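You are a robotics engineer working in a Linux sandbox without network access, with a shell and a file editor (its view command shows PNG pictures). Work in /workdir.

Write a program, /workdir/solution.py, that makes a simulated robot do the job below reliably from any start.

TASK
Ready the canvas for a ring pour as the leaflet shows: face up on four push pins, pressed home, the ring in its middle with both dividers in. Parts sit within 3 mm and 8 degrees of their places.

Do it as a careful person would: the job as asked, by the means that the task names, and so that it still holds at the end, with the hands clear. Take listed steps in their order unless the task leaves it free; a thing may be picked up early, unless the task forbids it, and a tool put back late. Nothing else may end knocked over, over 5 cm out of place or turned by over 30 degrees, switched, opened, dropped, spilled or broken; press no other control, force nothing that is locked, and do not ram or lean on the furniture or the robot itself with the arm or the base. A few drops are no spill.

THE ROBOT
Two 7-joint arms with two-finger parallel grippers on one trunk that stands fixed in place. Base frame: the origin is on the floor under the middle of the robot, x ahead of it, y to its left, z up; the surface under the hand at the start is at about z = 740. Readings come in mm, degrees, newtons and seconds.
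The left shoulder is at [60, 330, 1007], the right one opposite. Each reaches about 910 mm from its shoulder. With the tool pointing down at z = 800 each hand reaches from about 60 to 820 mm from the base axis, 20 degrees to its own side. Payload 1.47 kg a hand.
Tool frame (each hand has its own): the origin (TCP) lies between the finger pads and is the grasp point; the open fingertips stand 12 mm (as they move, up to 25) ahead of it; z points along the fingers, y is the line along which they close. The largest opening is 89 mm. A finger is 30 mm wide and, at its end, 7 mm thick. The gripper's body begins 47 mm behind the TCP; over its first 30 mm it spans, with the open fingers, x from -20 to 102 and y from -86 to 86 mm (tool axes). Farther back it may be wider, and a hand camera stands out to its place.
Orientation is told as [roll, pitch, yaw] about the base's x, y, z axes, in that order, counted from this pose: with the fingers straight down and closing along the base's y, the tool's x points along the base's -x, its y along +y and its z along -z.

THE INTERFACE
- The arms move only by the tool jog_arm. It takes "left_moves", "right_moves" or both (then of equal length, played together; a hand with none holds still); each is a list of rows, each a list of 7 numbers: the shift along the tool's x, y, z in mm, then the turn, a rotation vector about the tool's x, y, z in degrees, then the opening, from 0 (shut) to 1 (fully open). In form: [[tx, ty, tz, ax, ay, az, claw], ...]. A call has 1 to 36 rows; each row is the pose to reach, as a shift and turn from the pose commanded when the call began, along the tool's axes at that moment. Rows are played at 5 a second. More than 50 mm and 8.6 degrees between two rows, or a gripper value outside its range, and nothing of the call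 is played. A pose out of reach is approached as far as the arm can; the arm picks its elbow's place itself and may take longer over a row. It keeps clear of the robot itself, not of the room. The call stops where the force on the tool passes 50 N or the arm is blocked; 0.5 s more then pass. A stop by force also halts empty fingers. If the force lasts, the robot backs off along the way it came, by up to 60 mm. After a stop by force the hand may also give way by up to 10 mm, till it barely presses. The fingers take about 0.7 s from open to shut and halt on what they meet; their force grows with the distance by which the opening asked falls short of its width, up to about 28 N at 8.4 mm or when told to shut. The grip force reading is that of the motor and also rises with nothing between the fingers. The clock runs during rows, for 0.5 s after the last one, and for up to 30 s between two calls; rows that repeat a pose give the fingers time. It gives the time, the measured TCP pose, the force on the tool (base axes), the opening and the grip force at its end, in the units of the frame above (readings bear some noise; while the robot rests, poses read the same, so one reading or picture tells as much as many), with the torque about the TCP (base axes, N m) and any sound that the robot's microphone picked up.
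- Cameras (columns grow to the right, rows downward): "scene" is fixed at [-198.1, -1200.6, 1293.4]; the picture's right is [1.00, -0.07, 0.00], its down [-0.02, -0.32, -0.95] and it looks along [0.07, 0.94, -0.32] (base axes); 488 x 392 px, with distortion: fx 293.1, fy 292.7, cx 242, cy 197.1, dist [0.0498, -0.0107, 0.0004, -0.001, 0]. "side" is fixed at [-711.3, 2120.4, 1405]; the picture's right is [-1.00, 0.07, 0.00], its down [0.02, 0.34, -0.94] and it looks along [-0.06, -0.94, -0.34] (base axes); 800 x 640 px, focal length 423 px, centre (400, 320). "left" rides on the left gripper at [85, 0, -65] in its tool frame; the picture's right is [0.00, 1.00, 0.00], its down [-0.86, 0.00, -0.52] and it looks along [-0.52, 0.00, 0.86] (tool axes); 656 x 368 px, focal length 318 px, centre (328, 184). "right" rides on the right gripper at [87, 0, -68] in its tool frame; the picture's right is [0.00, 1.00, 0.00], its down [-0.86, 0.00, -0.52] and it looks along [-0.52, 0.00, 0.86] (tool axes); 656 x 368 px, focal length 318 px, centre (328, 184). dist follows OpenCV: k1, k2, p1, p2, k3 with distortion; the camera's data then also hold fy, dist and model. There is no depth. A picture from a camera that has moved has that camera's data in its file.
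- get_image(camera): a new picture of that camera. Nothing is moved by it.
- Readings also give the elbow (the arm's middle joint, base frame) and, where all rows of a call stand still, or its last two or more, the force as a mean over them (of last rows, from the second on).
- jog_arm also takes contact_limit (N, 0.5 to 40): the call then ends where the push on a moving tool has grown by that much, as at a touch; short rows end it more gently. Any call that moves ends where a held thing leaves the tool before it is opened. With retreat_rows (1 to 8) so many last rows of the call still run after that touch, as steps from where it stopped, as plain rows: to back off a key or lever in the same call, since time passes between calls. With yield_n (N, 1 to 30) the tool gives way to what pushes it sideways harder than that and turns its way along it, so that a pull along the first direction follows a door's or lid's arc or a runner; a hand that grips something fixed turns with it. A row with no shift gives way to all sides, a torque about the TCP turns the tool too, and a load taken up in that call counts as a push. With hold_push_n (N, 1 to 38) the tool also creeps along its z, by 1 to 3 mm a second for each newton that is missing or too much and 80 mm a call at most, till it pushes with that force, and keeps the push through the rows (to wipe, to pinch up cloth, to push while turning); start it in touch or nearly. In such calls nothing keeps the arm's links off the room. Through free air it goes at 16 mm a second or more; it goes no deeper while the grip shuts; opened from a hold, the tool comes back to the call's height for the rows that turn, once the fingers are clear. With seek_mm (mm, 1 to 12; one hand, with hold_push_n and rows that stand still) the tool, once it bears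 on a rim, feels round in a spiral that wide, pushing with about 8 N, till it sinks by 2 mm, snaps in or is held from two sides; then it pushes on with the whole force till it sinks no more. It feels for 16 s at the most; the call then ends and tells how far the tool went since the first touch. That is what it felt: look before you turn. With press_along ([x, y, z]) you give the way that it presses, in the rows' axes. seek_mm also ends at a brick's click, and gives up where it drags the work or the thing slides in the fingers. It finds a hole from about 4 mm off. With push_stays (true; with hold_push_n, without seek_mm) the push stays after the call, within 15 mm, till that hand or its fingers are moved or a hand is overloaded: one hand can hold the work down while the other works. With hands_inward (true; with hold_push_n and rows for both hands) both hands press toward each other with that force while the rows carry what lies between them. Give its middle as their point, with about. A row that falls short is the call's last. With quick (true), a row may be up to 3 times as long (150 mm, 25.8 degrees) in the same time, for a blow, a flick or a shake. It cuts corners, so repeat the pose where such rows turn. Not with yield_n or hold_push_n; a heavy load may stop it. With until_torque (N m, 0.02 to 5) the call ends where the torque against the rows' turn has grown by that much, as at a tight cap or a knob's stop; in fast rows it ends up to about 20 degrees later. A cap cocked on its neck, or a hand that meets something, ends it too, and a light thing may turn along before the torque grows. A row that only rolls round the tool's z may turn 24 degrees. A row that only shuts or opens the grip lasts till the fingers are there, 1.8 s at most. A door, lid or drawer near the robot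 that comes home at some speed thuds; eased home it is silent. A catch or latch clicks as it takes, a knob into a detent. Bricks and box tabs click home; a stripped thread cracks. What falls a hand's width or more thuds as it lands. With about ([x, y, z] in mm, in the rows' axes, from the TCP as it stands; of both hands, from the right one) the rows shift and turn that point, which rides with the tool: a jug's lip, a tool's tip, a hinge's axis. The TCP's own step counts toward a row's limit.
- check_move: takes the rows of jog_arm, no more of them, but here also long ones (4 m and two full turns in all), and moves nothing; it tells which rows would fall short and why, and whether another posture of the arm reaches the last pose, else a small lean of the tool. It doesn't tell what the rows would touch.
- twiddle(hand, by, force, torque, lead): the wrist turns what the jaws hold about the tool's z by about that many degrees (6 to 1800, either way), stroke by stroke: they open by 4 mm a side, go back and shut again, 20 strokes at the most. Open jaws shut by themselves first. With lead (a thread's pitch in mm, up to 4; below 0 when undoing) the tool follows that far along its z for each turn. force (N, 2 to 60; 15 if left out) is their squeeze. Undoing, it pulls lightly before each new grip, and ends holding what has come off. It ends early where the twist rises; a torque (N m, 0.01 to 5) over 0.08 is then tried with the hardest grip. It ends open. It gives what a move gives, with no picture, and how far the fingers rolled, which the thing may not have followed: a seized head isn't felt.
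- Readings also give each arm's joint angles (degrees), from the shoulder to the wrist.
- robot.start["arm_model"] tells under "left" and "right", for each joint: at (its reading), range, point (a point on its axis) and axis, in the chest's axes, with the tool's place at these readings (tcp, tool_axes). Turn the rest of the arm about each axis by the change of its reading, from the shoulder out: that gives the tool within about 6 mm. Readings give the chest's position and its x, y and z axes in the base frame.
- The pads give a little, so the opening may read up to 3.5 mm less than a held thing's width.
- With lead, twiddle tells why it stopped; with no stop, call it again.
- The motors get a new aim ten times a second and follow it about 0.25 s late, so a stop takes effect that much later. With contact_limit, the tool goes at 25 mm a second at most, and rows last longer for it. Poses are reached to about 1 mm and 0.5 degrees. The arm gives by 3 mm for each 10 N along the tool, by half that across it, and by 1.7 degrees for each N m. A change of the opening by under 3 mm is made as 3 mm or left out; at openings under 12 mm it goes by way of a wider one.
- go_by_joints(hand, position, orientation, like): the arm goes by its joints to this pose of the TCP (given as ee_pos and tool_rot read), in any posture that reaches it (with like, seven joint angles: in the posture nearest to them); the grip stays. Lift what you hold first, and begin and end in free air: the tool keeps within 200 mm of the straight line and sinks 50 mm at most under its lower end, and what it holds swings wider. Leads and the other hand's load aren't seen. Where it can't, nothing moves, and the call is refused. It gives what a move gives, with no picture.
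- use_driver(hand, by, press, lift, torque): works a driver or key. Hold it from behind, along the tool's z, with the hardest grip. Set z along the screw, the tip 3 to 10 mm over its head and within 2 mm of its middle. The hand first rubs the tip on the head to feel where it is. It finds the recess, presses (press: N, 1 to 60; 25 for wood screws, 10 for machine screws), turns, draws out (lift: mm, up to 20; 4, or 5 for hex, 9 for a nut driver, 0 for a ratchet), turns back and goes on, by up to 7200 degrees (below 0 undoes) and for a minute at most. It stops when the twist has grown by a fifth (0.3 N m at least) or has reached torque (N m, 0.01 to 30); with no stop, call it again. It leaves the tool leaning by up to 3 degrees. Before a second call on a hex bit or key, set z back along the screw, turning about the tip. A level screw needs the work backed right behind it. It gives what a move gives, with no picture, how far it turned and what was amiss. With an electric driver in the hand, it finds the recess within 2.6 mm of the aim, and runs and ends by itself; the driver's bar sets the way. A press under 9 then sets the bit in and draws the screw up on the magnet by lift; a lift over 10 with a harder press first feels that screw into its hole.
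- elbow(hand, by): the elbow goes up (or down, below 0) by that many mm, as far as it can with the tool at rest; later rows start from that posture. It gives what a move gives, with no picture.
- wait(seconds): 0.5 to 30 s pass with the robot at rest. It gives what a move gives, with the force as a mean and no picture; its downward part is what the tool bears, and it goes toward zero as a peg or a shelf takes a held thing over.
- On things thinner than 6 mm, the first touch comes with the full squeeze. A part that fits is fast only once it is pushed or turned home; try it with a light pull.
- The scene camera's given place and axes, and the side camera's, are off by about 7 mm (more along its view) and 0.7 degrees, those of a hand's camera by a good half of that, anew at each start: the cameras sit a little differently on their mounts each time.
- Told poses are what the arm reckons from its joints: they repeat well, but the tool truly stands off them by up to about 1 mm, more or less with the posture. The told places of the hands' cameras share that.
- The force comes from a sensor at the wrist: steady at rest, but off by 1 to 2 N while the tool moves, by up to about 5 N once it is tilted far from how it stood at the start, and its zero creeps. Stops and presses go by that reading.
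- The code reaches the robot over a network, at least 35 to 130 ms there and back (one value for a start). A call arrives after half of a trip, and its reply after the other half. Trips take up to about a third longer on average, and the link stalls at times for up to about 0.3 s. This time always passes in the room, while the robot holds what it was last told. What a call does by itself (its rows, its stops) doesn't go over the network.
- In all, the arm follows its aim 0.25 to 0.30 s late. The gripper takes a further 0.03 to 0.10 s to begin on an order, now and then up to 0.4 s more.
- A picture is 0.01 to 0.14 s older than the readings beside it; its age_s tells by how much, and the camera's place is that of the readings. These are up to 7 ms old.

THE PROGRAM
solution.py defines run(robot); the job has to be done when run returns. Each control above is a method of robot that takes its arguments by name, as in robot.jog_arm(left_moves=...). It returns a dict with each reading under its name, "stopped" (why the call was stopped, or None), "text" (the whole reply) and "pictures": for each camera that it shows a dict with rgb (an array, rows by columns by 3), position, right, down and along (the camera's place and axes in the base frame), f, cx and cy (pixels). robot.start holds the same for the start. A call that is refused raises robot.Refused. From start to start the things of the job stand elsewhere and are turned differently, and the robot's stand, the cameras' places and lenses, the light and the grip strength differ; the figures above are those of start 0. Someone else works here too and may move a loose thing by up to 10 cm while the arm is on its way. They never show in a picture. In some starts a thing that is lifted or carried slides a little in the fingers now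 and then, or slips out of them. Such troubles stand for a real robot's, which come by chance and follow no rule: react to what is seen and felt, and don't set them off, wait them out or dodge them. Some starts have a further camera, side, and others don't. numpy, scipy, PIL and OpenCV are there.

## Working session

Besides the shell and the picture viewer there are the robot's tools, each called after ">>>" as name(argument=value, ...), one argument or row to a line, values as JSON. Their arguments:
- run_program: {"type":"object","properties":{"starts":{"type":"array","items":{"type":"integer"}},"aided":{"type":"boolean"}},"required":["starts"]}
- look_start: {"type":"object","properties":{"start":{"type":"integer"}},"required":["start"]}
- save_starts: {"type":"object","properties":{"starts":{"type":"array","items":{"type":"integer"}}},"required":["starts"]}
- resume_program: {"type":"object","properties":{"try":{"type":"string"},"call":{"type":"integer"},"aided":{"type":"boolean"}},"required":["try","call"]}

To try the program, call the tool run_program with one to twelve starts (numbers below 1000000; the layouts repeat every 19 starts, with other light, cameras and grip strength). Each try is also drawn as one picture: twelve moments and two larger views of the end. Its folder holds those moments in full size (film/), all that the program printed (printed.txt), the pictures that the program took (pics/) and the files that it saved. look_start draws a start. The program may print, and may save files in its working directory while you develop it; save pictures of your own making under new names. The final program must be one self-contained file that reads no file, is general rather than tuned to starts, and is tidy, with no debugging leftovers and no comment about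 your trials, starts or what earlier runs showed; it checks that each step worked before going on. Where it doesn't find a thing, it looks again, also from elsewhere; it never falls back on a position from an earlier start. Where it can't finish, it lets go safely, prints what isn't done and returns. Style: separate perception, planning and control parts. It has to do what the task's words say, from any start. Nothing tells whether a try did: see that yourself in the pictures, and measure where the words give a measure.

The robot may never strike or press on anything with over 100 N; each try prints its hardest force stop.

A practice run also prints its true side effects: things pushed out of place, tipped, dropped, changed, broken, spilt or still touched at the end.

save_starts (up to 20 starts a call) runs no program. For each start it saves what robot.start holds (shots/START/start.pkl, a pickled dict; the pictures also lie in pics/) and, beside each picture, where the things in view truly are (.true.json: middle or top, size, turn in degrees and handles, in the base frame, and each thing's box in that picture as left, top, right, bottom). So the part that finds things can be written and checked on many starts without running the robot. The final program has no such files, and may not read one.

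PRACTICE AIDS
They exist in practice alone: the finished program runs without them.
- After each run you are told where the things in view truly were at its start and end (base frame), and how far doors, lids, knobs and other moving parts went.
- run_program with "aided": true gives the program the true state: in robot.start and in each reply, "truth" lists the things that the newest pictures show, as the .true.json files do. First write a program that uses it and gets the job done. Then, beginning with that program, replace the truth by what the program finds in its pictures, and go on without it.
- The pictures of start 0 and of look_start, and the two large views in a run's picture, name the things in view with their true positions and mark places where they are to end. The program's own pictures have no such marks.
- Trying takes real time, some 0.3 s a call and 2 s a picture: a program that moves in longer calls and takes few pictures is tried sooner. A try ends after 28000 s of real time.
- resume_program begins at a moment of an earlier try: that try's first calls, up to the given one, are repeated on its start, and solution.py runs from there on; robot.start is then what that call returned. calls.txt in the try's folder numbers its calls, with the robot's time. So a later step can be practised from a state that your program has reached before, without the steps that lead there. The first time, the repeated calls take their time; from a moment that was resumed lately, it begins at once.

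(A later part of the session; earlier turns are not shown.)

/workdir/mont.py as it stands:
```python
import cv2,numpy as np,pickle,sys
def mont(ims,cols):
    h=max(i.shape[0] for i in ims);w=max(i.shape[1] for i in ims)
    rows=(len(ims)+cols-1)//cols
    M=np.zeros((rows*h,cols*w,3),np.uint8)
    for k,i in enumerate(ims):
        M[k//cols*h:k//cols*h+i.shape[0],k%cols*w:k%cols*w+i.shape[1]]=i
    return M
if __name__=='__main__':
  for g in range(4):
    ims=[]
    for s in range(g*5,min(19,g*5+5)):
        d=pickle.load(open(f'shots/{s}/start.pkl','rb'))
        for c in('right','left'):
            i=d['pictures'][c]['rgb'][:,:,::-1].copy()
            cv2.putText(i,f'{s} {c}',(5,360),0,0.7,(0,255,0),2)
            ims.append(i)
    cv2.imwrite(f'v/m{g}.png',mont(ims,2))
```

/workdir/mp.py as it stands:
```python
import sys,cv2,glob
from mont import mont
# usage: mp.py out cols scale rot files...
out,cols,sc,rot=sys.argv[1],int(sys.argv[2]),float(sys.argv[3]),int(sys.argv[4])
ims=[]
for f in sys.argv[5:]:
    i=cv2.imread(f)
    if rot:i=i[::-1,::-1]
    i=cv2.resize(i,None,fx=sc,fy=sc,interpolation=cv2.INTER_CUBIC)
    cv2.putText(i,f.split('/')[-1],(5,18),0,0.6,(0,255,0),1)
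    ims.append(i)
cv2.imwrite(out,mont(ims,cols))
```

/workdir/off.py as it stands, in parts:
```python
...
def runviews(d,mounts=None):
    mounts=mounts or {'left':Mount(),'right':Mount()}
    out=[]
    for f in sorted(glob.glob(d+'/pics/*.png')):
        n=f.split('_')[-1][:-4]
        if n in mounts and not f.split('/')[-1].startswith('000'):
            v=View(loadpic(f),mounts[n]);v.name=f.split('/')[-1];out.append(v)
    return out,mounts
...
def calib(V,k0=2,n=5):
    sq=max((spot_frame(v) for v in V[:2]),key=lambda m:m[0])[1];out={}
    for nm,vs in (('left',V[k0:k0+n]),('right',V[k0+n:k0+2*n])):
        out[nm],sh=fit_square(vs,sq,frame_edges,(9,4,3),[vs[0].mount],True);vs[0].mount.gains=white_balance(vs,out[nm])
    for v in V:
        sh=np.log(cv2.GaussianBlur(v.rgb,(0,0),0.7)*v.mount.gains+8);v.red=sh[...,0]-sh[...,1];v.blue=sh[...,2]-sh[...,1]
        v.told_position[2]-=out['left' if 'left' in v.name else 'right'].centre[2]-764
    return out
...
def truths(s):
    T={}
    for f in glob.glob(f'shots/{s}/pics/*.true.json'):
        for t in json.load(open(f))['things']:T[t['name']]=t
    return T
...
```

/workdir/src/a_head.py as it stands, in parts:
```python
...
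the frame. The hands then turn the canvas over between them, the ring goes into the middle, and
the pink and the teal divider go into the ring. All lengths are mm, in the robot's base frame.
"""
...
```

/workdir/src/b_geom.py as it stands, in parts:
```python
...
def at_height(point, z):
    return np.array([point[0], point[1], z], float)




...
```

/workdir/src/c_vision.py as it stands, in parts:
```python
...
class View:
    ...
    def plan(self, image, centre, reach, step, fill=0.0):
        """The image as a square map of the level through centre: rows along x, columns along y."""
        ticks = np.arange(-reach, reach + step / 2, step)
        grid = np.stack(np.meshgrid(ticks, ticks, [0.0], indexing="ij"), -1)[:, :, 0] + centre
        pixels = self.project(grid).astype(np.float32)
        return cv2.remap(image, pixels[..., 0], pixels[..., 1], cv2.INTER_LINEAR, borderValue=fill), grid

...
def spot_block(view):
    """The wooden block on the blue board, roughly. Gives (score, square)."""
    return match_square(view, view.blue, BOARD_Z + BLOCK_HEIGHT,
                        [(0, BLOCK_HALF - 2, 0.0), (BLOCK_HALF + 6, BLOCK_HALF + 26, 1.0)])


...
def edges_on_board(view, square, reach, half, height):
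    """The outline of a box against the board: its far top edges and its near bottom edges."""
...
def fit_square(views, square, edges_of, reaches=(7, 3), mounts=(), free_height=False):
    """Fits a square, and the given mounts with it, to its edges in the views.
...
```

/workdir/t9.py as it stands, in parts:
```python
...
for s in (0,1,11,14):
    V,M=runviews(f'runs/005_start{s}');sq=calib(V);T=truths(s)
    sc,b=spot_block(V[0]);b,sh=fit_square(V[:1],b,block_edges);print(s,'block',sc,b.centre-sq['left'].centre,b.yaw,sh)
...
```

View /workdir/v/a.png

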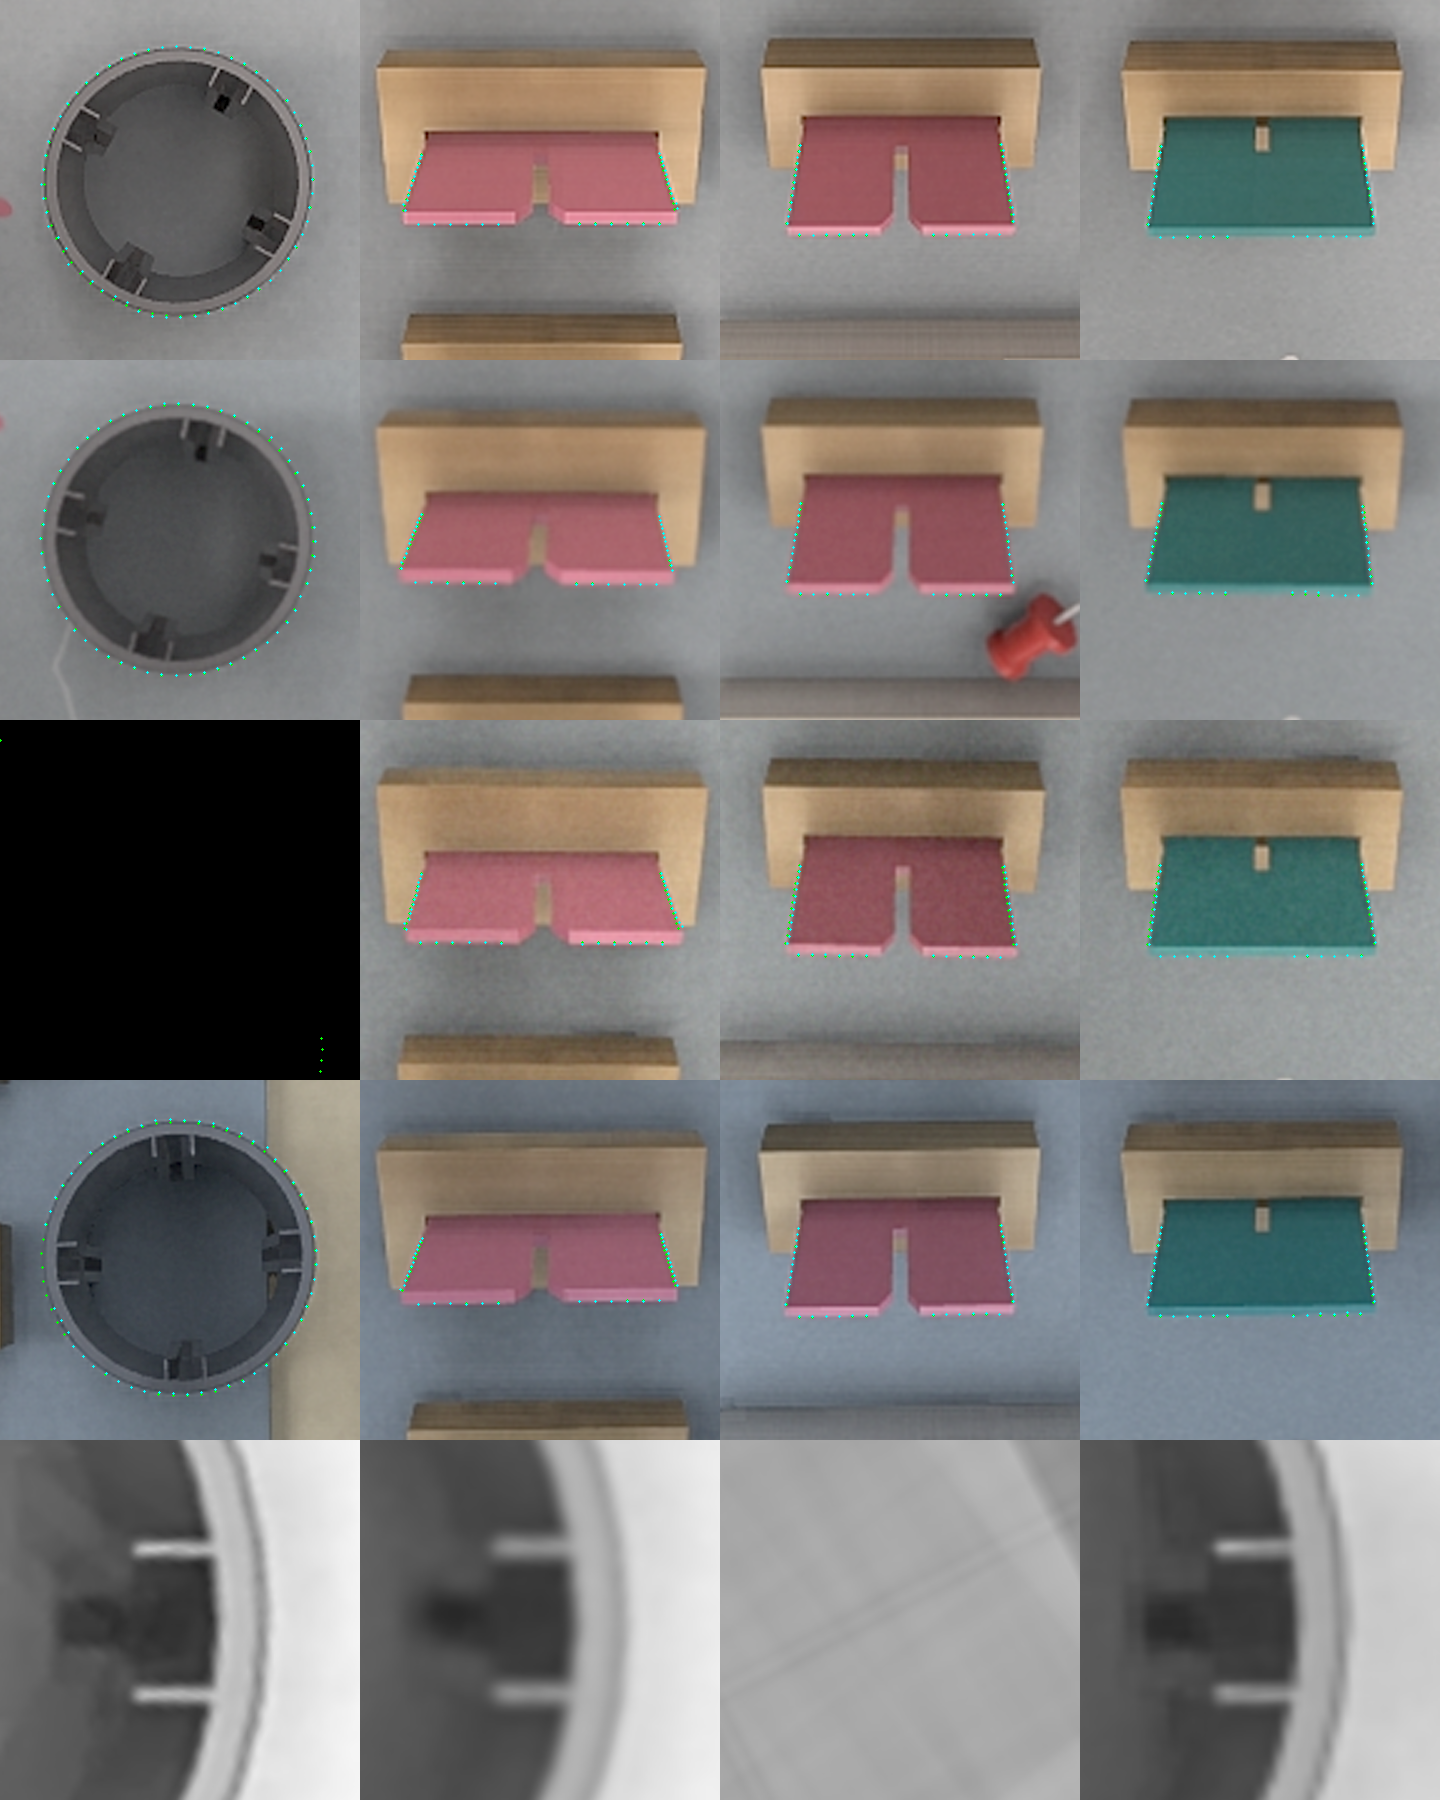

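```bash
cd /workdir && cat > t10.py <<'E'
from off import *
for s in (0,1,11,14):
    V,M=runviews(f'runs/005_start{s}');sq=calib(V);T=truths(s)
    sc,b=spot_block(V[0])
    print(s,[(h,round(fit_square(V[:1]+V[12:20],b,lambda v,q,r:edges_on_board(v,q,r,h,16))[1],2)) for h in (41.5,42,42.5,43,43.5)])
    b=fit_square(V[:1]+V[12:20],b,lambda v,q,r:edges_on_board(v,q,r,42.5,16))[0];print(b.centre-sq['left'].centre,b.yaw,sq['left'].yaw)
    c=np.array(T['teal divider']['centre'])
    for z in (764,766,768):
        o=[]
        for v in V[22:25]:
            pl,grid=v.plan(v.red-v.blue,at_height(c,z),45,0.25);g,_=v.plan(v.grey,at_height(c,z),45,0.25)
            m=pl>0.15;xs=grid[m]-c;o.append(np.r_[xs[:,0].min(),xs[:,0].max(),xs[:,1].min(),xs[:,1].max()])
        print(z,*o)
E
python t10.py; python mp.py v/a.png 2 1 0 runs/005_start11/pics/00[5-9]*.png runs/005_start1/pics/00[5-9]*.png
```

```text
0 [(41.5, np.float64(0.39)), (42, np.float64(0.45)), (42.5, np.float64(0.42)), (43, np.float64(0.2)), (43.5, np.float64(0.15))]
[-19.36 230.17  -6.5 ] -0.24175378276228932 -0.3525405765071055
764 [-36.25  35.   -16.5   15.75] [-36.25  35.   -15.5   24.  ] [-36.5  34.5 -21.   45. ]
766 [-35.75  35.   -16.25  16.  ] [-36.    34.75 -14.    25.25] [-36.25  34.   -21.5   45.  ]
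768 [-35.25  35.   -15.75  16.25] [-35.5   34.5  -12.5   26.25] [-36.    33.75 -22.    45.  ]
1 [(41.5, np.float64(0.14)), (42, np.float64(0.19)), (42.5, np.float64(0.16)), (43, np.float64(0.14)), (43.5, np.float64(0.09))]
[-19.   227.9   -2.01] -0.8296516792255376 -0.8035067446957316
764 [-36.75  34.75 -15.75  16.5 ] [-37.    34.25 -14.    25.  ] [-36.5  34.5 -20.5  45. ]
766 [-36.25  34.75 -15.5   16.75] [-36.5   34.   -12.5   26.25] [-36.25  34.25 -21.    45.  ]
768 [-35.75  34.5  -15.    16.75] [-36.25  33.75 -11.    27.25] [-36.    33.75 -21.5   45.  ]
11 [(41.5, np.float64(0.34)), (42, np.float64(0.35)), (42.5, np.float64(0.33)), (43, np.float64(0.31)), (43.5, np.float64(0.31))]
[-16.81 231.31  -2.41] -0.48155735774384595 -0.43511262062106476
764 [-35.    36.25 -15.75  17.  ] [-34.75  36.5  -14.5   25.25] [-35.5   35.5  -20.25  45.  ]
766 [-34.5   36.25 -15.5   17.  ] [-34.5   36.   -13.    26.25] [-35.25  35.25 -20.75  45.  ]
768 [-34.    36.   -15.    17.25] [-34.25  35.75 -11.5   27.5 ] [-34.75  34.75 -21.25  45.  ]
14 [(41.5, np.float64(0.44)), (42, np.float64(0.36)), (42.5, np.float64(0.25)), (43, np.float64(0.13)), (43.5, np.float64(0.13))]
[-20.65 229.81  -3.15] 0.35579863470636974 0.23754429169324368
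764 [-36.   35.  -14.5  18. ] [-36.    35.25 -12.75  26.25] [-36.    35.   -18.75  15.5 ]
766 [-35.5   34.75 -14.    18.  ] [-35.5   34.75 -11.25  27.25] [-35.75  34.5  -19.25  45.  ]
768 [-35.25  34.75 -13.75  18.25] [-35.25  34.5   -9.75  28.5 ] [-35.5   34.25 -19.75  45.  ]
```

View /workdir/v/a.png

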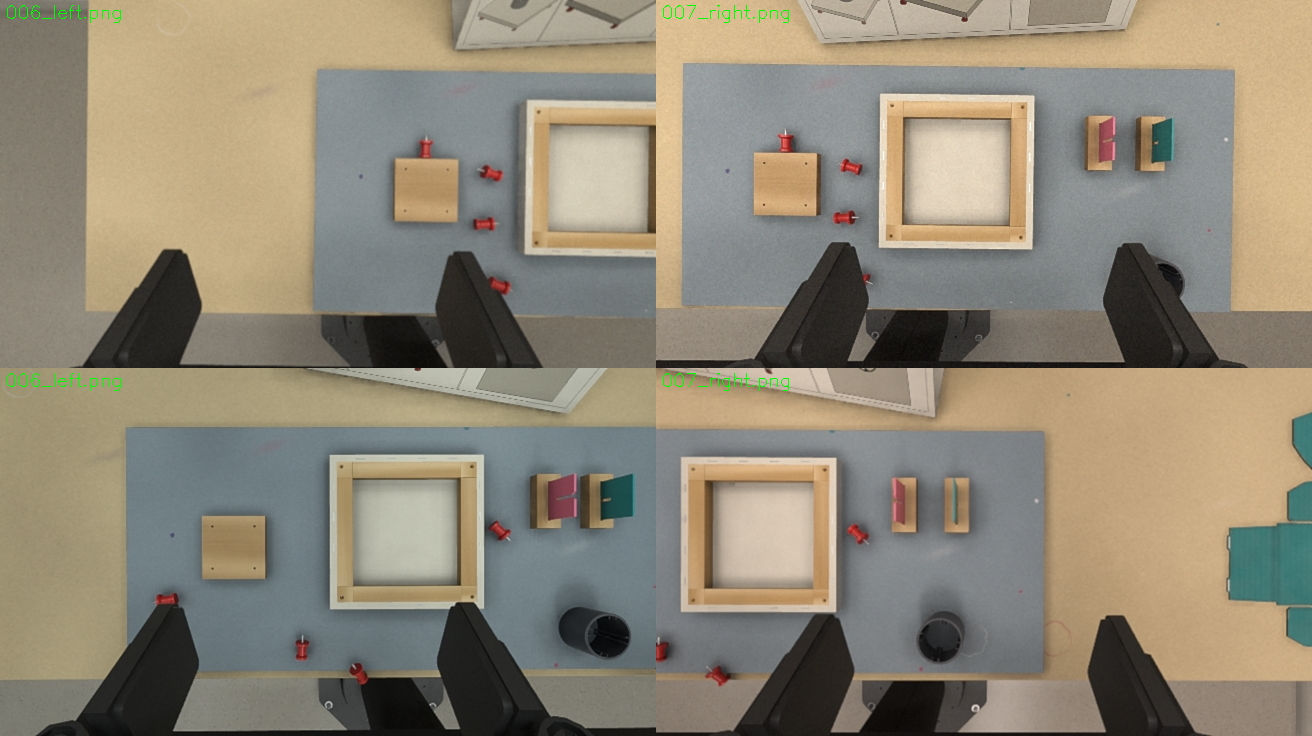

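```bash
cd /workdir && cat > t10.py <<'E'
from off import *
for s in (0,1,11,14):
    V,M=runviews(f'runs/005_start{s}');sq=calib(V);T=truths(s)
    sc,b=spot_block(V[0]);b.centre[2]=758
    o=[]
    for h in (42,42.5,43,43.5,44):
        q,sh=fit_square(V[:1]+V[12:20],b,lambda v,q,r:edges_on_board(v,q,r,h,12),(7,4,3),free_height=True);o.append((h,round(float(sh),2),round(float(q.centre[2]),1)))
    print(s,o,q.centre-sq['left'].centre)
E
python t10.py
```

```text
0 [(42, 0.63, 757.8), (42.5, 0.5, 757.1), (43, 0.41, 756.1), (43.5, 0.39, 755.6), (44, 0.31, 755.1)] [-19.69 229.39  -9.09]
1 [(42, 0.18, 758.2), (42.5, 0.15, 758.2), (43, 0.15, 757.9), (43.5, 0.17, 757.4), (44, 0.15, 757.0)] [-18.59 229.89  -6.97]
11 [(42, 0.49, 758.6), (42.5, 0.39, 758.0), (43, 0.32, 757.4), (43.5, 0.29, 756.7), (44, 0.31, 756.4)] [-17.02 233.31  -7.99]
14 [(42, 0.49, 757.5), (42.5, 0.39, 757.0), (43, 0.27, 756.2), (43.5, 0.22, 755.3), (44, 0.14, 754.6)] [-21.48 230.05  -9.57]
```

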